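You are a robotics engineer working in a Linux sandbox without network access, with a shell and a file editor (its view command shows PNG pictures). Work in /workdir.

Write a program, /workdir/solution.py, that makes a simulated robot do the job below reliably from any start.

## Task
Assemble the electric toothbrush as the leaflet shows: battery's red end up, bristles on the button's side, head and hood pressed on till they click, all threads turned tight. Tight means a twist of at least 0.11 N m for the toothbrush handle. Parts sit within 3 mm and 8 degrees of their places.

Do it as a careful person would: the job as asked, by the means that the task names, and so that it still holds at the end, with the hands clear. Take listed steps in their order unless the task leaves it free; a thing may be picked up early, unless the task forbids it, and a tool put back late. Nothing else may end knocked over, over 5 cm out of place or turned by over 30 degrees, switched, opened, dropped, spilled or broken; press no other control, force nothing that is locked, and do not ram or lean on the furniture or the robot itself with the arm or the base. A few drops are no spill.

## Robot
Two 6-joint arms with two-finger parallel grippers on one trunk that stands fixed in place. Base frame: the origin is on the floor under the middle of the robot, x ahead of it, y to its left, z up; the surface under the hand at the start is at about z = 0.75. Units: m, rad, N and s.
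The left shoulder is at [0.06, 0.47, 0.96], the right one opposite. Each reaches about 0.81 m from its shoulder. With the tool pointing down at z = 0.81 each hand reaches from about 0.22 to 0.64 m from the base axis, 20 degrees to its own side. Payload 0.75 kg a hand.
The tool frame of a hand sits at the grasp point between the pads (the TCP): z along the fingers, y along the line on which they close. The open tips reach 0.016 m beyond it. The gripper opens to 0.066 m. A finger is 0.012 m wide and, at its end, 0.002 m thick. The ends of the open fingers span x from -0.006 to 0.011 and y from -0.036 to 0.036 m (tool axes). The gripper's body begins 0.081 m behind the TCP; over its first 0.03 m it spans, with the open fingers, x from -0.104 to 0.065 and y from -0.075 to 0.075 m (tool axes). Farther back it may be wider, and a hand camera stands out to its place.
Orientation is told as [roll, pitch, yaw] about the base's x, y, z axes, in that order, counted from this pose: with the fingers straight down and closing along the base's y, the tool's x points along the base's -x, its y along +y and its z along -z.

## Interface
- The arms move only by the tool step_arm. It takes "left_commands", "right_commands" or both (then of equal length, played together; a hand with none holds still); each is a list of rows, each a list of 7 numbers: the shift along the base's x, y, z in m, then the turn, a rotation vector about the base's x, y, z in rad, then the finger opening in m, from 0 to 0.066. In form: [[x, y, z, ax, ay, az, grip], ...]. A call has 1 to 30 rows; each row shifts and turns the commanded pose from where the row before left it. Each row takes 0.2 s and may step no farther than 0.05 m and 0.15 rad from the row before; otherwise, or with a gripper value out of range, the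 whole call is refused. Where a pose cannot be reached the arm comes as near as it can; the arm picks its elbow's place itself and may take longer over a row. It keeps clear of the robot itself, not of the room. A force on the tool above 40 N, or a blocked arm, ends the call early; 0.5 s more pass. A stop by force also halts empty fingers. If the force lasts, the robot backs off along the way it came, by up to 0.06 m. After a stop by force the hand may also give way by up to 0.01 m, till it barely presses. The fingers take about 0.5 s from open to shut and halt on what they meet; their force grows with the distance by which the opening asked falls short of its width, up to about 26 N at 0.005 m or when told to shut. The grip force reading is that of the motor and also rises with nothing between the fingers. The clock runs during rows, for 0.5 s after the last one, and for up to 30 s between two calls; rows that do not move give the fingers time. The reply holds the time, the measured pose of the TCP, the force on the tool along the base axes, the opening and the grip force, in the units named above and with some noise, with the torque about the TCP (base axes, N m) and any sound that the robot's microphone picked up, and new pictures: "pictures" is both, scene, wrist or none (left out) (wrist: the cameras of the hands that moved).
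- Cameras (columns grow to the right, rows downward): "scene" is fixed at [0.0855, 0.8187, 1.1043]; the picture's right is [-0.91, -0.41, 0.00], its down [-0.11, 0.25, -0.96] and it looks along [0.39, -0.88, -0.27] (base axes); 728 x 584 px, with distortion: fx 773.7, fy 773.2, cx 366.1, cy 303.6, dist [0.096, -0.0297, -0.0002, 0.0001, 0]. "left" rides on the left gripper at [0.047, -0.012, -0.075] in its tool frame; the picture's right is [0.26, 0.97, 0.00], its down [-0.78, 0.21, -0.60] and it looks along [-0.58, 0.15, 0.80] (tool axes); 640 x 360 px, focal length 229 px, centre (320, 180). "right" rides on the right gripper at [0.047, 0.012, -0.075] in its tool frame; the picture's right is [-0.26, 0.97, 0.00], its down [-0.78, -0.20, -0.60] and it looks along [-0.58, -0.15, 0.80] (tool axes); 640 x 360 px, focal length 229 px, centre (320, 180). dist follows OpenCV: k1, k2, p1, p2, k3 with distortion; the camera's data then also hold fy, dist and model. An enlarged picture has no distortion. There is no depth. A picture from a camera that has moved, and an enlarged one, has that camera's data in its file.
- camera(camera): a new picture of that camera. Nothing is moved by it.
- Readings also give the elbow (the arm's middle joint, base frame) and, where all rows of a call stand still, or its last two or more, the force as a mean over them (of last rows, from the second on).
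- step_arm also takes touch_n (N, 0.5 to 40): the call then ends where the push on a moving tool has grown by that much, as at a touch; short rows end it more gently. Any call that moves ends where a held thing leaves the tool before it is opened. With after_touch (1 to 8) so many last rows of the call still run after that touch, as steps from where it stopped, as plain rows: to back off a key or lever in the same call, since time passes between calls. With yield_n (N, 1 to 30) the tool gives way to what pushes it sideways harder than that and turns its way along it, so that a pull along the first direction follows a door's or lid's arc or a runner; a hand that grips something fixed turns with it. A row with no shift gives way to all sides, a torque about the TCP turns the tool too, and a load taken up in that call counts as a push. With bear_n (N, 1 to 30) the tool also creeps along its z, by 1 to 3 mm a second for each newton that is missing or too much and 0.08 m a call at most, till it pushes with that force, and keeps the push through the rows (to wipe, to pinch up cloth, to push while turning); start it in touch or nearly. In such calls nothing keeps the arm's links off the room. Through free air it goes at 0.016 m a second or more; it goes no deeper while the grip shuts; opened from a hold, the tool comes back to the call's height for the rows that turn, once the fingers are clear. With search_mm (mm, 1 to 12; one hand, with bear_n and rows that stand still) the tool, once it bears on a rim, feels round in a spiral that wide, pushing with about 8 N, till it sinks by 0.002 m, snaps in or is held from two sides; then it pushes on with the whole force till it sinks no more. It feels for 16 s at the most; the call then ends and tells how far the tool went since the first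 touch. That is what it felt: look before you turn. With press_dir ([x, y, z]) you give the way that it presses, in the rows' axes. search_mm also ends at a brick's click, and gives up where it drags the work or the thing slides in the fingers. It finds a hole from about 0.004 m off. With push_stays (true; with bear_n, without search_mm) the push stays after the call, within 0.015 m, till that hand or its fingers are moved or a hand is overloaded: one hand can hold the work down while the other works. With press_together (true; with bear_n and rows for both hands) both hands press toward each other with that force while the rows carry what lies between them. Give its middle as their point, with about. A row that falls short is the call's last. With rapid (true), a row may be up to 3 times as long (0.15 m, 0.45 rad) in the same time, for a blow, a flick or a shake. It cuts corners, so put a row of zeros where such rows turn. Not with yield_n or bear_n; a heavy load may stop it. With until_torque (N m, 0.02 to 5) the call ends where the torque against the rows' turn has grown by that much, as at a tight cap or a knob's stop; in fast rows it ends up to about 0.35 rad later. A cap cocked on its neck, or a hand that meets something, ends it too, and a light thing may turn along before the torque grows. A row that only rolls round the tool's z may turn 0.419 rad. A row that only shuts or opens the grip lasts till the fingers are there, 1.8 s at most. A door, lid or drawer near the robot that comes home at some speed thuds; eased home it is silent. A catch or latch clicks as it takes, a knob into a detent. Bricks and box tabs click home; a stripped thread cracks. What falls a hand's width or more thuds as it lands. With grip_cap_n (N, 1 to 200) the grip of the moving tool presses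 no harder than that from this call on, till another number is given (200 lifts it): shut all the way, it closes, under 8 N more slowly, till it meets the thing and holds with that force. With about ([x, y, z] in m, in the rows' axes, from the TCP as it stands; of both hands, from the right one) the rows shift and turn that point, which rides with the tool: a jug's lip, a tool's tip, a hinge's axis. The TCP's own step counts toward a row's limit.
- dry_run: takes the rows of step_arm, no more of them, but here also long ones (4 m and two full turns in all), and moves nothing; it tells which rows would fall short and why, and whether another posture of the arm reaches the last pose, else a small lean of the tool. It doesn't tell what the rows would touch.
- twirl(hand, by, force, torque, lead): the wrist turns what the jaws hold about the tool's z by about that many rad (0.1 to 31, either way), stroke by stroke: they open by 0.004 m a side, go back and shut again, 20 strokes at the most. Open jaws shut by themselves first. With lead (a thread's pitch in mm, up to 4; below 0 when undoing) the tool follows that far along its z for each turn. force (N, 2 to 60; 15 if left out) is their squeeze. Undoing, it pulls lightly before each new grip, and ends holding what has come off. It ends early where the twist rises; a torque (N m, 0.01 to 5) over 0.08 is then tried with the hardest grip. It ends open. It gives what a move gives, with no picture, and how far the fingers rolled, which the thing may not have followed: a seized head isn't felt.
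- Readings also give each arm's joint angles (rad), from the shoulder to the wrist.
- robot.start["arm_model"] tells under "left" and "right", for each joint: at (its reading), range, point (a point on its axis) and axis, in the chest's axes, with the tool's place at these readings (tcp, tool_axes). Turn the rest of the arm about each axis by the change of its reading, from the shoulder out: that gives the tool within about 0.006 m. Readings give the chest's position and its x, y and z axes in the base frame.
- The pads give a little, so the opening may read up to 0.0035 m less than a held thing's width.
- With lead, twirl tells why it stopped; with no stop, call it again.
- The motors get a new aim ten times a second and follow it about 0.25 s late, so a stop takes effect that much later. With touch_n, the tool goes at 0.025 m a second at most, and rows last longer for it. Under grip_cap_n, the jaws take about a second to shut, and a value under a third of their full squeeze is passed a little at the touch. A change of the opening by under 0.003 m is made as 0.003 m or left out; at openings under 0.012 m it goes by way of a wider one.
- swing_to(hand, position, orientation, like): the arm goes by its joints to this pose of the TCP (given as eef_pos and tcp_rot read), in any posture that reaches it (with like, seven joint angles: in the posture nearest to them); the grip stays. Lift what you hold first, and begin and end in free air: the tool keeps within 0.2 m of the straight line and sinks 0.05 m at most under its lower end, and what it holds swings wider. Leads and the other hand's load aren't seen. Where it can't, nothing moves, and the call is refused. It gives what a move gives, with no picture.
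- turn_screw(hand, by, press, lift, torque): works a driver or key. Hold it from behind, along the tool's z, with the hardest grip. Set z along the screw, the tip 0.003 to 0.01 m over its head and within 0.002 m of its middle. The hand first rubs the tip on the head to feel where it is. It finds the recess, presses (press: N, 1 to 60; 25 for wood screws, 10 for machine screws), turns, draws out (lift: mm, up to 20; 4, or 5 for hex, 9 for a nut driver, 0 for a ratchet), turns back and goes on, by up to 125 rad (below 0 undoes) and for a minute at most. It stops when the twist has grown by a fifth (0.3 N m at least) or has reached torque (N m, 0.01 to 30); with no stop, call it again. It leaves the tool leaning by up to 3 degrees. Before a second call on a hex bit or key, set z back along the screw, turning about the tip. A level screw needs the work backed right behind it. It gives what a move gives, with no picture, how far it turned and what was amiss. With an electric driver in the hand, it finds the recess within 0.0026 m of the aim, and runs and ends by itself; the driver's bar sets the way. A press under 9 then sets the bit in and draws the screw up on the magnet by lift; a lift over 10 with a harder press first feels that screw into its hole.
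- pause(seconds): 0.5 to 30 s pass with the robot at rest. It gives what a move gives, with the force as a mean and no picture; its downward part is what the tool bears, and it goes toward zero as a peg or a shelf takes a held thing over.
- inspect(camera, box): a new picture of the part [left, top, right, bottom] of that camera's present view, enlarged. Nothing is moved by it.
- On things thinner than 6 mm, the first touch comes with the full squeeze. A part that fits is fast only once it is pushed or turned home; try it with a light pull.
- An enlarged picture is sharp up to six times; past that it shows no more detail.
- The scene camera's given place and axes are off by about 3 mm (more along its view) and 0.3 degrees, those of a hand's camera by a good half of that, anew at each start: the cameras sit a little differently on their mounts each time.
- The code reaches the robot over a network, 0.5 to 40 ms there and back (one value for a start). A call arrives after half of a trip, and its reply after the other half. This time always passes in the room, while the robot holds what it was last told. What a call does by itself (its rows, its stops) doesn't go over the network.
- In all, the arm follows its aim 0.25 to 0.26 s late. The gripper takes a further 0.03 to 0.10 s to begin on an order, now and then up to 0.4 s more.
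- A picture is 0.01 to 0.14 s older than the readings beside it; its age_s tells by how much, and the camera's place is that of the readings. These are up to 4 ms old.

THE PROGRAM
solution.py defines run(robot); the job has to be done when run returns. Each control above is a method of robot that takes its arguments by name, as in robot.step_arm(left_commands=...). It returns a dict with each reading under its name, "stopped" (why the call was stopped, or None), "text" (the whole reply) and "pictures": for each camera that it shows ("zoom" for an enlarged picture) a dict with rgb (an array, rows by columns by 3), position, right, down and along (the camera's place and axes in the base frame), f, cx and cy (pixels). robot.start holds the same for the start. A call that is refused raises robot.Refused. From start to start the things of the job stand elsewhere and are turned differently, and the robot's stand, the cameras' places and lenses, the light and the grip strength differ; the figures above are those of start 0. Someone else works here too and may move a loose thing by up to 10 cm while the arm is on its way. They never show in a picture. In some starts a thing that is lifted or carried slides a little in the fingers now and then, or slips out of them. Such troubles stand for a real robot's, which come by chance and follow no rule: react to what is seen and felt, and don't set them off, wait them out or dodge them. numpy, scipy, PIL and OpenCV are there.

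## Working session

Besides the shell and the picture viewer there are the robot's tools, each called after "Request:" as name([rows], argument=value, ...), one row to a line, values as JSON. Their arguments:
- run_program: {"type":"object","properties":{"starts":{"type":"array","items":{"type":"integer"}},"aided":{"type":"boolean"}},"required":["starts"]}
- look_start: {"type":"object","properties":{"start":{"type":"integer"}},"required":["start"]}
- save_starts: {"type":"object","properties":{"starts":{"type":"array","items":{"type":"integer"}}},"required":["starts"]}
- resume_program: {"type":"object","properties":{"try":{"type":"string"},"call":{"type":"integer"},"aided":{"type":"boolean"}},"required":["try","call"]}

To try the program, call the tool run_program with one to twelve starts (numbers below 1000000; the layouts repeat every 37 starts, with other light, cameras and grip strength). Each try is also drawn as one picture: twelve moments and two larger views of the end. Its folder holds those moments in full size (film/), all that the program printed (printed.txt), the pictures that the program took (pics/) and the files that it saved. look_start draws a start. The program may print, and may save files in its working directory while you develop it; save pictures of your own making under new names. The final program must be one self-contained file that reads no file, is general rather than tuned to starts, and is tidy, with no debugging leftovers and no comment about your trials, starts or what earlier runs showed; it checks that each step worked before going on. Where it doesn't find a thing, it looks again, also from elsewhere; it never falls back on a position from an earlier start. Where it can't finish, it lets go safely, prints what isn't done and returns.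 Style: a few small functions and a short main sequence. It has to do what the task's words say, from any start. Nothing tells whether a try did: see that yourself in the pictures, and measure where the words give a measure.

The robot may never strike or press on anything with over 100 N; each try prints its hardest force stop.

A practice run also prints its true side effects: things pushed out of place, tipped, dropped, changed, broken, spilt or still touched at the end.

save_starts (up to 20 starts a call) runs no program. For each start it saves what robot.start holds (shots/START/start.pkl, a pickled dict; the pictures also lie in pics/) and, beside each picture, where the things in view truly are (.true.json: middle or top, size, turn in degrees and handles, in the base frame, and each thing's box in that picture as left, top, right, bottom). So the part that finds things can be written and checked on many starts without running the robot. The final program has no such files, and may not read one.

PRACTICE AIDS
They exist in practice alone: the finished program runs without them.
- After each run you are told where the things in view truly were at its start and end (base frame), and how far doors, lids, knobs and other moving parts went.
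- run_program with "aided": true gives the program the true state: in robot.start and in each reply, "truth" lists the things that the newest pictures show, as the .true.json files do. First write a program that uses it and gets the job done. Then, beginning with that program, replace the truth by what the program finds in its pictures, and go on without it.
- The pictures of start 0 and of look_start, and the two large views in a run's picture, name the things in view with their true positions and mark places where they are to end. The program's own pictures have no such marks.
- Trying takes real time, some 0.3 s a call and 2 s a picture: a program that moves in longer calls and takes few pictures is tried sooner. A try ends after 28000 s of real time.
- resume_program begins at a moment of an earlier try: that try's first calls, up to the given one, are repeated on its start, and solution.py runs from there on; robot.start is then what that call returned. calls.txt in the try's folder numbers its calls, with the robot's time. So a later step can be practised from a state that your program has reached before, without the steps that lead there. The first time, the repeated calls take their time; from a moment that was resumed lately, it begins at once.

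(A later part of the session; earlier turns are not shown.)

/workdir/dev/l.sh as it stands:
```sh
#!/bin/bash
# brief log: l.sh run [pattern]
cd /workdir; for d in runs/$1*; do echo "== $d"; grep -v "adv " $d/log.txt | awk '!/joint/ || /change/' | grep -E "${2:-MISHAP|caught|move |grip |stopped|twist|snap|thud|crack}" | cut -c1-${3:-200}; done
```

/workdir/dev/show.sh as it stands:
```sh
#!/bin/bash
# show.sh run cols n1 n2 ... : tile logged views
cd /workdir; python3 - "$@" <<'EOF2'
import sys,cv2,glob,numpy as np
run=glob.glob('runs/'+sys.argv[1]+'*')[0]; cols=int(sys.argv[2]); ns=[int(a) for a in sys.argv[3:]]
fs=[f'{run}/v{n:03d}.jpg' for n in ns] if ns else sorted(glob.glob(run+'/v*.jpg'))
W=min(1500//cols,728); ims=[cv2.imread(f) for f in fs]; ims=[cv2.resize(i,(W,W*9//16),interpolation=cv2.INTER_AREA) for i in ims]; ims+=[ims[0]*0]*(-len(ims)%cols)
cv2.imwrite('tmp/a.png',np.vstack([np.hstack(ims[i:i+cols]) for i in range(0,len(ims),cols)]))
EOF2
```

Request:
run_program(starts=[152,113,114,117], aided=true)

```text
start 152: the program ran to its end; ended at 1295 s after 1025 calls; force stops 3, the hardest at 46 N; side effects: tb ring is still touched; picture: runs/049_start152/film.png
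truly, at the start (base frame, m): toothbrush foot middle [0.5, 0.147, 0.768], turned -79.0 degrees; toothbrush battery middle [0.448, 0.22, 0.775], turned -171.0 degrees; colour ring middle [0.489, -0.011, 0.77], turned -102.0 degrees; toothbrush handle middle [0.444, 0.366, 0.771], turned -78.0 degrees; brush head middle [0.476, -0.07, 0.79], turned -102.0 degrees; toothbrush hood middle [0.59, -0.175, 0.762], turned -43.0 degrees; battery board middle [0.47, 0.3, 0.767], turned -90.0 degrees; toothbrush leaflet middle [0.665, 0.14, 0.883], turned -90.0 degrees
truly, at the end (base frame, m): toothbrush foot middle [0.506, 0.212, 0.768], turned 44.0 degrees; colour ring middle [0.516, 0.2, 0.916], turned -90.0 degrees; toothbrush handle middle [0.506, 0.212, 0.828], turned -76.0 degrees; brush head middle [0.476, -0.07, 0.79], turned -102.0 degrees; toothbrush hood middle [0.59, -0.175, 0.762], turned -43.0 degrees; toothbrush leaflet middle [0.665, 0.14, 0.883], turned -90.0 degrees; battery board middle [0.47, 0.3, 0.767], turned -90.0 degrees; brush head board middle [0.477, -0.07, 0.762], turned -102.0 degrees; right desk drawer middle [0.49, 0.147, 0.649], slid to 0.0 (shut 0.0, open 0.35); leather pouch middle [0.853, 0.248, 0.789]; crumpled tissue middle [0.722, 0.469, 0.757], its own corners [[0.655, 0.482, 0.76], [0.708, 0.405, 0.758], [0.788, 0.449, 0.756], [0.753, 0.536, 0.755]], 74% lying open
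truly, parts that move: right desk drawer slides from 0 (shut) to 350 (open) mm: 0 at the start, 0 to 0 on the way, 0 at the end; hand soap pump slides from 0 (shut) to 13 (open) mm: -0 at the start, -0 to -0 on the way, -0 at the end; left desk drawer slides from 0 (shut) to 350 (open) mm: 0 at the start, 0 to 0 on the way, 0 at the end; laptop lid turns from 0 (shut) to 135 (open) degrees: -0 at the start, -0 to -0 on the way, -0 at the end
0@0 Mishap: the right arm stopped: stopped in row 7 (right hand): the force on the tool passed its limit at 46 N (the readings are from after the stop); the commanded pose is now the measured one
Mishap: the right arm stopped: stopped in row 4 (right hand): the force on the tool passed its limit at 43 N (the readings are from after the stop); the commanded pose is now the measured one
Mishap: the right arm stopped: stopped in row 5 (right hand): the force on the tool passed its limit at 40 N (the readings are from after the stop); the commanded pose is now the measured one
1@132 2@133 3@231 4@321 Mishap: the handle does not get tight
5@1000 EXC SystemError('enough') [('run', 2125), ('<lambda>', 2196), ('steps', 2191), ('persevere', 2049), ('TRACE', 2183)]

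start 113: the program ran to its end; ended at 3061 s after 2435 calls; force stops 0; side effects: none; picture: runs/049_start113/film.png
truly, at the start (base frame, m): toothbrush foot middle [0.48, 0.128, 0.768], turned -75.0 degrees; toothbrush battery middle [0.448, 0.239, 0.783], turned -152.0 degrees; colour ring middle [0.427, -0.014, 0.77], turned -74.0 degrees; toothbrush handle middle [0.538, 0.239, 0.763], turned -18.0 degrees; brush head middle [0.444, -0.072, 0.79], turned -74.0 degrees; toothbrush hood middle [0.434, -0.129, 0.77], turned 151.0 degrees; brush head board middle [0.444, -0.072, 0.762], turned -74.0 degrees; battery board middle [0.464, 0.293, 0.767], turned -95.0 degrees; toothbrush leaflet middle [0.656, 0.116, 0.883], turned -91.0 degrees; right desk drawer middle [0.49, 0.147, 0.649], slid to 0.0 (shut 0.0, open 0.35)
truly, at the end (base frame, m): toothbrush foot middle [0.473, 0.413, 0.768], turned 126.0 degrees; colour ring middle [0.427, -0.014, 0.77], turned -74.0 degrees; toothbrush handle middle [0.473, 0.413, 0.828], turned 173.0 degrees; brush head middle [0.444, -0.072, 0.79], turned -74.0 degrees; toothbrush hood middle [0.434, -0.129, 0.77], turned 151.0 degrees; battery board middle [0.436, 0.309, 0.767], turned -88.0 degrees; right desk drawer middle [0.49, 0.147, 0.649], slid to 0.0 (shut 0.0, open 0.35); brush head board middle [0.444, -0.072, 0.762], turned -74.0 degrees; toothbrush leaflet middle [0.656, 0.116, 0.883], turned -91.0 degrees; crumpled tissue middle [0.722, 0.469, 0.757], its own corners [[0.655, 0.482, 0.76], [0.708, 0.405, 0.758], [0.788, 0.449, 0.756], [0.753, 0.536, 0.755]], 74% lying open; hair tie middle [0.785, 0.565, 0.752]; hair tie crimp middle [0.783, 0.58, 0.752], turned 134.0 degrees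; tissue middle [0.708, 0.68, 0.754], its own corners [[0.66, 0.779, 0.75], [0.629, 0.593, 0.754], [0.688, 0.662, 0.761], [0.797, 0.754, 0.751]], 85% lying open
truly, parts that move: right desk drawer slides from 0 (shut) to 350 (open) mm: 0 at the start, 0 to 0 on the way, 0 at the end; left desk drawer slides from 0 (shut) to 350 (open) mm: 0 at the start, 0 to 0 on the way, 0 at the end; hand soap pump slides from 0 (shut) to 13 (open) mm: -0 at the start, -0 to -0 on the way, -0 at the end
0@0 1@62 2@63 3@125 4@213 Mishap: the handle is not on the toothbrush
Mishap: the handle does not get tight
Mishap: the handle does not get tight
Mishap: the handle does not get tight
EXC SystemError('enough') [('run', 2125), ('<lambda>', 2196), ('steps', 2191), ('persevere', 2049), ('TRACE', 2183)]

start 114: the program ran to its end; ended at 687 s after 611 calls; force stops 0; side effects: none; picture: runs/049_start114/film.png
truly, at the start (base frame, m): toothbrush foot middle [0.426, 0.099, 0.768], turned -104.0 degrees; toothbrush battery middle [0.436, 0.272, 0.783], turned 30.0 degrees; colour ring middle [0.402, 0.02, 0.77], turned -89.0 degrees; toothbrush handle middle [0.475, 0.217, 0.763], turned -101.0 degrees; brush head middle [0.403, -0.04, 0.79], turned -89.0 degrees; toothbrush hood middle [0.417, -0.167, 0.762], turned 175.0 degrees; battery board middle [0.388, 0.245, 0.767], turned -108.0 degrees; brush head board middle [0.403, -0.04, 0.762], turned -89.0 degrees; toothbrush leaflet middle [0.613, 0.075, 0.883], turned -90.0 degrees; right desk drawer middle [0.44, 0.097, 0.649], slid to 0.0 (shut 0.0, open 0.35)
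truly, at the end (base frame, m): toothbrush foot middle [0.426, 0.098, 0.768], turned 151.0 degrees; toothbrush battery middle [0.426, 0.098, 0.781], turned -87.0 degrees; colour ring middle [0.426, 0.097, 0.861], turned -86.0 degrees; toothbrush handle middle [0.426, 0.098, 0.828], turned -126.0 degrees; brush head middle [0.426, 0.098, 0.897], turned -127.0 degrees; toothbrush hood middle [0.426, 0.098, 0.892], turned -117.0 degrees; battery board middle [0.388, 0.245, 0.767], turned -108.0 degrees
truly, parts that move: right desk drawer slides from 0 (shut) to 350 (open) mm: 0 at the start, 0 to 0 on the way, 0 at the end; left desk drawer slides from 0 (shut) to 350 (open) mm: 0 at the start, 0 to 0 on the way, 0 at the end; sprayer button slides from 0 (shut) to 4 (open) mm: -0 at the start, -0 to -0 on the way, -0 at the end
0@0 1@66 2@67 3@137 4@222 5@331 6@393 7@501 DONE

start 117: the program ran to its end; ended at 638 s after 412 calls; force stops 0; side effects: none; picture: runs/049_start117/film.png
truly, at the start (base frame, m): toothbrush foot middle [0.416, 0.066, 0.768], turned -87.0 degrees; toothbrush battery middle [0.42, 0.248, 0.775], turned 124.0 degrees; colour ring middle [0.38, -0.049, 0.77], turned -111.0 degrees; toothbrush handle middle [0.324, 0.226, 0.771], turned -83.0 degrees; brush head middle [0.358, -0.105, 0.79], turned -111.0 degrees; toothbrush hood middle [0.36, -0.164, 0.77], turned 152.0 degrees; brush head board middle [0.359, -0.105, 0.762], turned -111.0 degrees; battery board middle [0.359, 0.259, 0.767], turned -93.0 degrees; toothbrush leaflet middle [0.553, 0.02, 0.883], turned -91.0 degrees
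truly, at the end (base frame, m): toothbrush foot middle [0.426, 0.013, 0.768], turned -52.0 degrees; colour ring middle [0.38, -0.049, 0.77], turned -111.0 degrees; toothbrush handle middle [0.426, 0.013, 0.832], turned 18.0 degrees; brush head middle [0.358, -0.105, 0.79], turned -111.0 degrees; toothbrush hood middle [0.36, -0.164, 0.77], turned 152.0 degrees; brush head board middle [0.359, -0.105, 0.762], turned -111.0 degrees; toothbrush leaflet middle [0.553, 0.02, 0.883], turned -91.0 degrees; battery board middle [0.359, 0.259, 0.767], turned -93.0 degrees; saline bottle middle [0.727, 0.035, 0.787], turned -90.0 degrees
truly, parts that move: sprayer button slides from 0 (shut) to 4 (open) mm: -0 at the start, -0 to -0 on the way, -0 at the end; right desk drawer slides from 0 (shut) to 350 (open) mm: 0 at the start, 0 to 0 on the way, 0 at the end; hand soap pump slides from 0 (shut) to 13 (open) mm: -0 at the start, -0 to -0 on the way, -0 at the end
0@0 1@55 2@56 3@112 4@175 Mishap: the left arm stopped: stopped in row 4 (left hand): the held thing left the tool; the commanded pose is now the measured one
Mishap: the left arm does not reach there
Mishap: the left arm does not reach there
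Mishap: the left arm does not reach there
EXC SystemError('enough') [('run', 2125), ('<lambda>', 2196), ('steps', 2191), ('persevere', 2049), ('TRACE', 2183)]
```

```bash
cd /workdir; head -20 runs/049_start152/log.txt | cut -c1-220; head -8 runs/049_start152/calls.txt; bash dev/l.sh 049_start152 "MISHAP|caught|move |grip |stopped|twist|snap|thud|crack|TRUTH|clasp" 200 | tail -n +8 | head -90
```

```text
   !1 step_arm {'stopped': 'stopped in row 7 (right hand): the force on the tool passed its limit at 46 N (the readings are from after the stop); the commanded pose is now the measured one', 'stopped in row 7 (right hand
   MISHAP @1 Halt('the right arm stopped: stopped in row 7 (right hand): the force on the tool passed its limit at 46 N (the readings are from after the stop); the commanded pose is now the measured one') survey:1254 dra
   TRUTH mishap foot[500,147,768]y-79t0 battery[448,220,775]y-171t0 ring[489,-11,770]y-102t0 handle[444,366,771]y-78t92 head[476,-70,790]y-102t0 hood[590,-175,762]y-43t90
   [m2 @2 t=0 104MB]
   !6 step_arm {'stopped': 'stopped in row 4 (right hand): the force on the tool passed its limit at 43 N (the readings are from after the stop); the commanded pose is now the measured one', 'stopped in row 4 (right hand
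   MISHAP @6 Halt('the right arm stopped: stopped in row 4 (right hand): the force on the tool passed its limit at 43 N (the readings are from after the stop); the commanded pose is now the measured one') survey:1254 dra
   TRUTH mishap foot[500,147,768]y-79t0 battery[448,220,775]y-171t0 ring[489,-11,770]y-102t0 handle[444,366,771]y-78t92 head[476,-70,790]y-102t0 hood[590,-175,762]y-43t90
   [m7 @7 t=1 104MB]
   !11 step_arm {'stopped': 'stopped in row 5 (right hand): the force on the tool passed its limit at 40 N (the readings are from after the stop); the commanded pose is now the measured one', 'stopped in row 5 (right han
   MISHAP @11 Halt('the right arm stopped: stopped in row 5 (right hand): the force on the tool passed its limit at 40 N (the readings are from after the stop); the commanded pose is now the measured one') survey:1254 dr
   TRUTH mishap foot[500,147,768]y-79t0 battery[448,220,775]y-171t0 ring[489,-11,770]y-102t0 handle[444,366,771]y-78t92 head[476,-70,790]y-102t0 hood[590,-175,762]y-43t90
   [m12 @12 t=1 104MB]
- landmark leaflet 0.54 at=[673.7,143.2,749.8]
- landmark boards [0.38, 0.55] at=[[477.4,304.0,749.8],[484.4,-63.6,749.7]]
- landmark foot 0.51 at=[506.7,153.2,750.0]
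- landmark leaflet 0.4 at=[671.1,143.8,750.5]
- landmark boards [0.47, 0.61] at=[[475.5,304.5,749.9],[484.0,-67.3,749.5]]
- landmark foot 0.54 at=[506.5,151.5,749.5]
- find ring 0.58 at=[496.5,-8.8,769.2] axis=[0.0,-0.0,1.0]
- find battery 0.5 at=[453.7,224.1,774.9] axis=[-0.0,-0.0,1.0]
1 1.9 s step_arm
2 1.9 s camera
3 2.7 s step_arm
4 3.4 s step_arm
5 7.0 s step_arm
6 8.1 s step_arm
7 8.2 s camera
8 8.9 s step_arm
   !11 step_arm {'stopped': 'stopped in row 5 (right hand): the force on the tool passed its limit at 40 N (the readings are from after the stop); the commanded pose is now the measured one', 'stopped
   MISHAP @11 Halt('the right arm stopped: stopped in row 5 (right hand): the force on the tool passed its limit at 40 N (the readings are from after the stop); the commanded pose is now the measured 
   TRUTH mishap foot[500,147,768]y-79t0 battery[448,220,775]y-171t0 ring[489,-11,770]y-102t0 handle[444,366,771]y-78t92 head[476,-70,790]y-102t0 hood[590,-175,762]y-43t90
   TRUTH finding the parts foot[500,147,768]y-79t0 battery[448,220,775]y-171t0 ring[489,-11,770]y-102t0 handle[444,366,771]y-78t92 head[476,-70,790]y-102t0 hood[590,-175,762]y-43t90
   TRUTH standing the foot foot[500,147,768]y-79t0 battery[448,220,775]y-171t0 ring[489,-11,770]y-102t0 handle[444,366,771]y-78t92 head[476,-70,790]y-102t0 hood[590,-175,762]y-43t90
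- grip battery cost=0.99 tilt=62.0 left=1.0 take=0.0
   TRUTH putting the battery in foot[498,146,768]y-79t0 battery[498,146,781]y179t0 ring[489,-11,770]y-102t0 handle[444,366,771]y-78t92 head[476,-70,790]y-102t0 hood[590,-175,762]y-43t90
- grip handle cost=0.9 tilt=70.0 left=1.0 take=0.02
   TRUTH putting the handle on foot[498,146,768]y-79t0 battery[498,146,781]y180t0 ring[489,-11,770]y-102t0 handle[498,146,833]y153t0 head[476,-70,790]y-102t0 hood[590,-175,762]y-43t90
- clasp  miss=[-0.08,-0.4,-0.64] tilt=[-0.14,-0.17]
- twist  0.01 F=[-4.5,3.0,22.2] z=104.6
- clasp  miss=[0.5,-0.7,2.0] tilt=[-0.61,0.24]
- twist  0.03 F=[-5.8,4.2,17.4] z=101.3
- clasp  miss=[0.3,-0.1,1.4] tilt=[-0.22,-0.03]
- twist  0.09 F=[2.7,-1.3,23.7] z=101.0
- clasp  miss=[1.1,-0.0,-0.2] tilt=[0.1,0.06]
- twist  0.14 F=[4.7,-3.4,29.5] z=100.6
- clasp  miss=[0.17,-0.74,0.03] tilt=[-0.16,-0.1]
- twist  0.12 F=[5.5,-4.0,31.6] z=98.7
- clasp  miss=[-0.1,0.74,-0.03] tilt=[-0.34,0.45]
- twist  0.14 F=[-2.4,2.2,31.1] z=98.8
- clasp  miss=[-0.11,-0.59,-0.12] tilt=[-0.7,0.22]
- twist  0.12 F=[-4.5,3.8,30.0] z=100.5
- clasp  miss=[1.1,0.5,-0.1] tilt=[-0.56,0.08]
- twist  0.13 F=[-2.0,1.7,32.2] z=99.7
- clasp  miss=[1.2,-1.0,0.7] tilt=[0.21,-0.54]
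- twist  0.11 F=[-8.5,5.1,28.6] z=99.1
- clasp  miss=[-1.1,0.3,0.1] tilt=[-0.04,0.35]
- twist  0.13 F=[-2.6,2.1,29.6] z=100.3
- clasp  miss=[-0.09,-0.8,-0.48] tilt=[0.05,0.29]
- twist  0.15 F=[-2.0,2.2,31.4] z=99.2
- clasp  miss=[-0.02,-0.03,0.34] tilt=[0.28,0.24]
- twist  0.11 F=[3.9,-2.5,30.1] z=100.7
- clasp  miss=[0.27,0.59,-0.69] tilt=[0.24,-0.35]
- twist  0.14 F=[4.1,-1.9,33.4] z=99.5
- clasp  miss=[-0.21,0.53,0.43] tilt=[0.73,-0.16]
- twist  0.09 F=[-8.3,4.5,29.3] z=98.5
   MISHAP @807 Mishap('the handle does not get tight') screw_tight:1863
   TRUTH mishap foot[503,191,768]y133t0 battery[503,191,781]y32t0 ring[489,-11,770]y-102t0 handle[503,191,828]y13t0 head[476,-70,790]y-102t0 hood[590,-175,762]y-43t90
- clasp  miss=[1.2,-0.6,1.6] tilt=[-0.1,-0.1]
- twist  0.09 F=[3.2,-0.6,24.2] z=101.2
- clasp  miss=[0.0,-0.1,1.5] tilt=[0.07,0.55]
- twist  0.14 F=[-3.1,2.1,22.8] z=100.5
- clasp  miss=[-0.48,0.14,-0.29] tilt=[0.15,-0.1]
- twist  0.1 F=[1.3,-0.6,27.3] z=98.8
- clasp  miss=[1.1,0.6,1.1] tilt=[0.04,0.51]
- twist  0.13 F=[-1.0,1.0,29.6] z=97.3
   TRUTH screwing the handle tight foot[506,212,768]y44t0 ring[489,-11,770]y-102t0 handle[506,212,828]y-76t0 head[476,-70,790]y-102t0 hood[590,-175,762]y-43t90
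- grip ring cost=1.5 tilt=20.0 left=1.0 take=0.33
   TRUTH mishap foot[506,212,768]y44t0 ring[516,200,916]y-90t0 handle[506,212,828]y-76t0 head[476,-70,790]y-102t0 hood[590,-175,762]y-43t90
```

```bash
cd /workdir && grep -E "roll|twist|MISHAP|TRUTH mis|joint handle.*change|gap handle" runs/049_start113/log.txt | cut -c1-230 | sed -n 8,75p
```

```text
32 joint handle [0.61, 0.63] change=[0.61,0.38,0.17,-0.09,0.1,-0.0] off=[0.0,0.0,29.1] tilt=[0.07,0.14] spin=-0.0
- gap handle gap=23.4 force=33.2
- roll  [-0.03, 0.01, 0.0, -0.01, -0.03, 0.03, -0.04]
- twist  -0.01 F=[-3.7,1.8,19.3] z=104.3
34 joint handle [0.61, 0.61] change=[-0.9,1.3,-2.1,-0.0,0.0,-0.0] off=[-0.0,0.0,27.0] tilt=[-0.01,0.12] spin=-0.0
- gap handle gap=23.7 force=32.9
- roll  [-0.02, -0.01, -0.02, -0.01, -0.06, 0.02, -0.0]
- twist  -0.01 F=[-3.5,2.1,23.4] z=101.9
36 joint handle [0.61, 0.58] change=[-0.2,1.0,-2.1,0.0,0.1,-0.0] off=[0.0,-0.0,24.9] tilt=[0.01,0.07] spin=-0.0
- gap handle gap=23.7 force=33.1
- roll  [0.01, 0.1, 0.14, 0.15, 0.12, 0.04, 0.06]
- twist  0.09 F=[-2.3,3.0,23.0] z=100.7
38 joint handle [0.62, 0.49] change=[2.6,4.3,-1.0,-0.2,0.2,-0.0] off=[-0.0,0.2,23.9] tilt=[0.17,0.31] spin=-0.0
- gap handle gap=23.7 force=33.0
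- roll  [0.14, 0.1, 0.15, 0.1, 0.09, 0.03, 0.06]
- twist  0.1 F=[-2.0,2.2,26.7] z=101.4
40 joint handle [0.58, 0.59] change=[1.8,3.6,-1.1,-0.3,0.3,-0.0] off=[-0.1,0.4,22.8] tilt=[0.2,0.41] spin=-0.02
- gap handle gap=23.7 force=32.7
- roll  [0.17, 0.1, 0.14, 0.16, 0.1, 0.13, 0.14]
- twist  0.14 F=[-4.6,3.5,28.2] z=98.3
42 joint handle [0.56, 0.57] change=[1.0,3.6,-0.6,-0.4,0.2,-0.0] off=[-0.1,0.4,22.2] tilt=[0.13,0.57] spin=-0.02
- gap handle gap=23.7 force=33.1
- roll  [0.2, 0.18, 0.12, 0.17, 0.14, 0.11, 0.1]
- twist  0.14 F=[2.6,-1.0,32.4] z=97.7
44 joint handle [0.22, 0.47] change=[0.2,1.4,-0.9,-0.4,-0.1,-0.0] off=[-1.1,-2.9,21.3] tilt=[-0.18,0.65] spin=-0.0
   MISHAP @408 Mishap('the handle is not on the toothbrush') screw_tight:1856 see_seat:1814
   TRUTH mishap foot[492,160,768]y-55t0 battery[492,160,781]y-130t0 ring[427,-14,770]y-74t0 handle[492,160,828]y-7t0 head[444,-72,790]y-74t0 hood[434,-129,770]y151t90
- roll  [0.02, 0.02, 0.01, 0.0, 0.02, 0.01, -0.0]
52 joint handle [0.6, 0.64] change=[-0.9,-1.4,1.8,0.2,0.2,-0.0] off=[-0.1,0.1,24.1] tilt=[0.08,-0.02] spin=-0.0
- gap handle gap=23.7 force=32.7
- roll  [0.07, 0.12, 0.11, 0.12, 0.11, 0.07, 0.08]
- twist  0.1 F=[7.5,-3.4,23.8] z=101.3
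54 joint handle [0.64, 0.56] change=[0.8,2.4,-0.2,-0.1,0.2,-0.0] off=[-0.1,0.1,24.0] tilt=[0.12,0.21] spin=-0.01
- gap handle gap=23.7 force=32.6
- roll  [0.06, 0.15, 0.12, 0.12, 0.16, 0.08, 0.1]
- twist  0.11 F=[-2.8,2.3,28.2] z=100.2
56 joint handle [0.63, 0.51] change=[1.6,4.2,-0.2,-0.2,0.3,-0.0] off=[-0.1,0.2,23.9] tilt=[0.21,0.42] spin=-0.02
- gap handle gap=23.7 force=33.6
- roll  [0.11, 0.15, 0.14, 0.11, 0.08, 0.09, 0.08]
- twist  0.11 F=[1.4,-0.4,29.9] z=99.5
58 joint handle [0.62, 0.52] change=[1.5,4.1,-0.1,-0.2,0.3,-0.0] off=[-0.1,0.3,23.8] tilt=[0.22,0.43] spin=-0.02
- gap handle gap=23.4 force=33.4
- roll  [0.08, 0.14, 0.1, 0.12, 0.1, 0.05, 0.07]
- twist  0.09 F=[-1.5,1.0,30.9] z=100.1
60 joint handle [0.59, 0.6] change=[1.0,3.2,-1.2,-0.4,0.3,-0.0] off=[-0.2,0.4,22.5] tilt=[0.16,0.65] spin=-0.03
- gap handle gap=23.4 force=33.0
- roll  [0.04, 0.05, 0.09, 0.12, 0.12, 0.1, 0.1]
- twist  0.09 F=[1.1,-1.6,30.9] z=99.3
62 joint handle [0.59, 0.56] change=[1.8,3.6,-0.6,-0.6,0.3,-0.0] off=[-0.1,0.4,22.0] tilt=[0.2,0.86] spin=-0.03
- gap handle gap=23.7 force=33.0
- roll  [0.11, 0.18, 0.17, 0.1, 0.13, 0.09, 0.07]
- twist  0.12 F=[6.1,-1.9,32.5] z=98.3
64 joint handle [0.59, 0.44] change=[0.3,3.4,-0.6,-0.8,0.2,-0.0] off=[-0.2,0.5,21.3] tilt=[0.2,1.1] spin=-0.05
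- gap handle gap=23.4 force=32.6
- roll  [0.07, 0.13, 0.13, 0.17, 0.16, 0.06, 0.09]
- twist  0.12 F=[0.4,0.7,33.3] z=97.1
66 joint handle [0.4, 0.42] change=[0.1,3.6,1.3,-0.3,0.7,-0.0] off=[-0.2,0.8,22.8] tilt=[0.63,0.62] spin=-0.03
- gap handle gap=23.7 force=33.2
- roll  [0.08, 0.1, 0.12, 0.17, 0.08, 0.08, 0.11]
- twist  0.11 F=[-1.3,1.7,29.2] z=98.4
68 joint handle [0.54, 0.44] change=[-0.8,3.0,-0.2,-1.2,0.3,-0.0] off=[-0.1,0.7,22.6] tilt=[0.2,1.5] spin=-0.03
- gap handle gap=23.7 force=33.6
- roll  [0.11, 0.13, 0.11, 0.13, 0.09, 0.08, 0.03]
- twist  0.1 F=[-0.9,0.4,30.6] z=96.6
70 joint handle [0.55, 0.44] change=[0.3,3.3,-2.6,-1.4,0.2,-0.1] off=[-0.2,0.7,19.8] tilt=[0.1,1.8] spin=-0.05
- gap handle gap=23.4 force=33.3
- roll  [0.07, 0.05, 0.13, 0.08, 0.08, 0.09, 0.04]
- twist  0.08 F=[1.8,-0.6,27.6] z=97.4
```

```bash
cd /workdir && grep -vE "adv |^- find|landmark" runs/049_start117/log.txt | awk '/TRUTH putting the handle/{f=1} f' | cut -c1-260 | head -40; grep -E "roll|twist" runs/049_start114/log.txt | cut -c1-200; grep -E "roll" runs/049_start152/log.txt | head -8; tail -5 runs/049_start152/log.txt | cut -c1-300
```

```text
   TRUTH putting the handle on foot[416,64,768]y-87t0 battery[416,64,781]y122t0 ring[380,-49,770]y-111t0 handle[416,64,833]y117t0 head[358,-105,790]y-111t0 hood[360,-164,770]y152t90
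   [s4 @175 t=103 485MB]
- roll  [-0.01, 0.0, 0.0, 0.04, 0.02, -0.05, -0.0]
30 joint handle [0.32, 0.5]
31 joint handle [0.32, 0.5] change=[-1.0,-0.6,0.6,-0.5,0.3,0.0] off=[-0.6,-0.8,29.6] tilt=[0.52,0.5] spin=0.02
- clasp  miss=[0.71,-0.18,-0.65] tilt=[0.24,-0.32]
- gap handle gap=19.2 force=32.6
   !210 step_arm {'stopped': 'stopped in row 4 (left hand): the held thing left the tool; the commanded pose is now the measured one', 'stopped in row 4 (left hand)': 'the held thing left the tool; the commanded pose is now the measured one'}
   MISHAP @210 Halt('the left arm stopped: stopped in row 4 (left hand): the held thing left the tool; the commanded pose is now the measured one') twist_handle:1839 roll:804 steer:719 follow:725 _act2:2152 act:683
   TRUTH mishap foot[426,13,768]y-52t0 battery[427,13,781]y160t0 ring[380,-49,770]y-111t0 handle[426,13,832]y18t0 head[358,-105,790]y-111t0 hood[360,-164,770]y152t90
   [m211 @211 t=105 485MB]
32 sight ring [0.66]
- respin  [0.64, 0.5] by=0.0
33 sight head [0.64]
34 sight hood [0.69]
35 ends hood [0.69, 0.58]
36 sight hood [0.57]
37 ends hood [0.61, 0.58]
   MISHAP @265 Mishap('the left arm does not reach there') screw_tight:1848 go_above:1830 travel:944
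   TRUTH mishap foot[426,13,768]y-52t0 ring[380,-49,770]y-111t0 handle[426,13,832]y18t0 head[358,-105,790]y-111t0 hood[360,-164,770]y152t90
   [m266 @266 t=170 666MB]
38 sight ring [0.71]
- respin  [0.66, 0.53] by=0.0
39 sight head [0.66]
40 sight hood [0.69]
41 ends hood [0.69, 0.58]
42 sight hood [0.73]
43 ends hood [0.71, 0.6]
   MISHAP @316 Mishap('the left arm does not reach there') screw_tight:1848 go_above:1830 travel:944
   TRUTH mishap foot[426,13,768]y-52t0 ring[380,-49,770]y-111t0 handle[426,13,832]y18t0 head[358,-105,790]y-111t0 hood[360,-164,770]y152t90
   [m317 @317 t=254 771MB]
44 sight ring [0.7]
- respin  [0.63, 0.48] by=0.0
45 sight head [0.63]
46 sight hood [0.71]
47 ends hood [0.71, 0.61]
48 sight hood [0.58]
49 ends hood [0.64, 0.58]
   MISHAP @362 Mishap('the left arm does not reach there') screw_tight:1848 go_above:1830 travel:944
   TRUTH mishap foot[426,13,768]y-52t0 ring[380,-49,770]y-111t0 handle[426,13,832]y18t0 head[358,-105,790]y-111t0 hood[360,-164,770]y152t90
- roll  [-0.03, -0.03, 0.01, 0.0, 0.06, -0.01, -0.01]
- roll  [0.11, 0.09, 0.12, 0.13, 0.1, 0.13, 0.13]
- twist  0.12 F=[6.1,-6.1,25.5] z=104.8
- roll  [0.11, 0.09, 0.1, 0.07, 0.06, 0.05, 0.08]
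- twist  0.08 F=[2.9,-3.1,19.6] z=103.6
- roll  [0.17, 0.18, 0.2, 0.18, 0.2, 0.25, 0.13]
- twist  0.19 F=[-2.4,3.0,24.4] z=98.9
- roll  [-0.0, 0.03, -0.02, 0.01, -0.01, -0.04, -0.01]
- twist  -0.0 F=[4.4,-3.4,0.0] z=104.7
- roll  [0.01, -0.01, 0.06, 0.03, 0.01, 0.03, 0.03]
- roll  [0.05, 0.0, 0.05, 0.02, -0.01, -0.02, -0.01]
- roll  [0.05, 0.03, 0.05, 0.05, 0.05, -0.02, -0.03]
- roll  [0.12, 0.07, 0.1, 0.08, 0.09, 0.08, 0.08]
- roll  [0.14, 0.14, 0.12, 0.12, 0.14, 0.16, 0.18]
- roll  [0.18, 0.12, 0.13, 0.05, 0.11, 0.12, 0.11]
- roll  [0.11, 0.14, 0.17, 0.16, 0.13, 0.16, 0.13]
- roll  [0.11, 0.14, 0.17, 0.1, 0.09, 0.13, 0.12]
91 joint ring [0.42, 0.26]
92 joint ring [0.42, 0.26] change=[0.53,-0.3,-0.7,-0.03,-0.31,0.0] off=[1.7,-2.7,159.7] tilt=[-1.5,-0.0] spin=-89.8
   MISHAP @1024 Mishap('the toothbrush is not where it was') fit_part:1962 thread_on:1789 hover:1765 measure:1732 see_joint:1720
   TRUTH mishap foot[506,212,768]y44t0 ring[516,200,916]y-90t0 handle[506,212,828]y-76t0 head[476,-70,790]y-102t0 hood[590,-175,762]y-43t90
   [m1025 @1025 t=321 762MB]
```

```bash
cd /workdir && grep -l "left the tool" runs/04*/log.txt runs/03*/log.txt 2>/dev/null; grep -h "thud" runs/04*/log.txt | cut -c1-160 | head; ls runs/ | grep -c start; sed -n '/^17[5-9] /,/^211 /p' runs/049_start117/calls.txt | tr '\n' ';' | cut -c1-1200; echo; awk '/TRUTH putting the handle/{f=1} f' runs/049_start117/log.txt | head -12 | cut -c1-250; bash dev/show.sh 049_start117 2 28 29 30 31
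```

```text
runs/042_start75/log.txt
runs/049_start117/log.txt
   !106 step_arm {'heard': 'thud'}
85
175 208.4 s camera;176 209.2 s step_arm;177 210.8 s swing_to;178 212.9 s swing_to;179 214.6 s swing_to;180 215.5 s swing_to;181 217.3 s swing_to;182 218.2 s swing_to;183 219.3 s step_arm;184 220.0 s step_arm;185 220.7 s step_arm;186 221.6 s step_arm;187 222.3 s step_arm;188 223.0 s step_arm;189 223.8 s step_arm;190 224.5 s step_arm;191 226.0 s swing_to;192 226.0 s inspect;193 226.0 s inspect;194 228.4 s step_arm;195 229.1 s step_arm;196 229.8 s step_arm;197 230.5 s step_arm;198 231.2 s step_arm;199 231.9 s step_arm;200 232.7 s step_arm;201 233.4 s step_arm;202 234.1 s step_arm;203 235.0 s step_arm;204 235.7 s step_arm;205 236.4 s step_arm;206 237.3 s step_arm;207 238.1 s step_arm;208 241.9 s step_arm;209 243.2 s step_arm;210 245.1 s step_arm;211 245.1 s camera;

   TRUTH putting the handle on foot[416,64,768]y-87t0 battery[416,64,781]y122t0 ring[380,-49,770]y-111t0 handle[416,64,833]y117t0 head[358,-105,790]y-111t0 hood[360,-164,770]y152t90
   [s4 @175 t=103 485MB]
- roll  [-0.01, 0.0, 0.0, 0.04, 0.02, -0.05, -0.0]
30 joint handle [0.32, 0.5]
31 joint handle [0.32, 0.5] change=[-1.0,-0.6,0.6,-0.5,0.3,0.0] off=[-0.6,-0.8,29.6] tilt=[0.52,0.5] spin=0.02
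   adv 9.4/0.7 3.8/1.2 3.4/0.7 0.8/0.6 0.6/0.8
   adv 6.1/0.3 4.0/0.5 0.7/0.7
- clasp  miss=[0.71,-0.18,-0.65] tilt=[0.24,-0.32]
- gap handle gap=19.2 force=32.6
   !210 step_arm {'stopped': 'stopped in row 4 (left hand): the held thing left the tool; the commanded pose is now the measured one', 'stopped in row 4 (left hand)': 'the held thing left the tool; the commanded pose is now the measured one'}
   MISHAP @210 Halt('the left arm stopped: stopped in row 4 (left hand): the held thing left the tool; the commanded pose is now the measured one') twist_handle:1839 roll:804 steer:719 follow:725 _act2:2152 act:683
   TRUTH mishap foot[426,13,768]y-52t0 battery[427,13,781]y160t0 ring[380,-49,770]y-111t0 handle[426,13,832]y18t0 head[358,-105,790]y-111t0 hood[360,-164,770]y152t90
```

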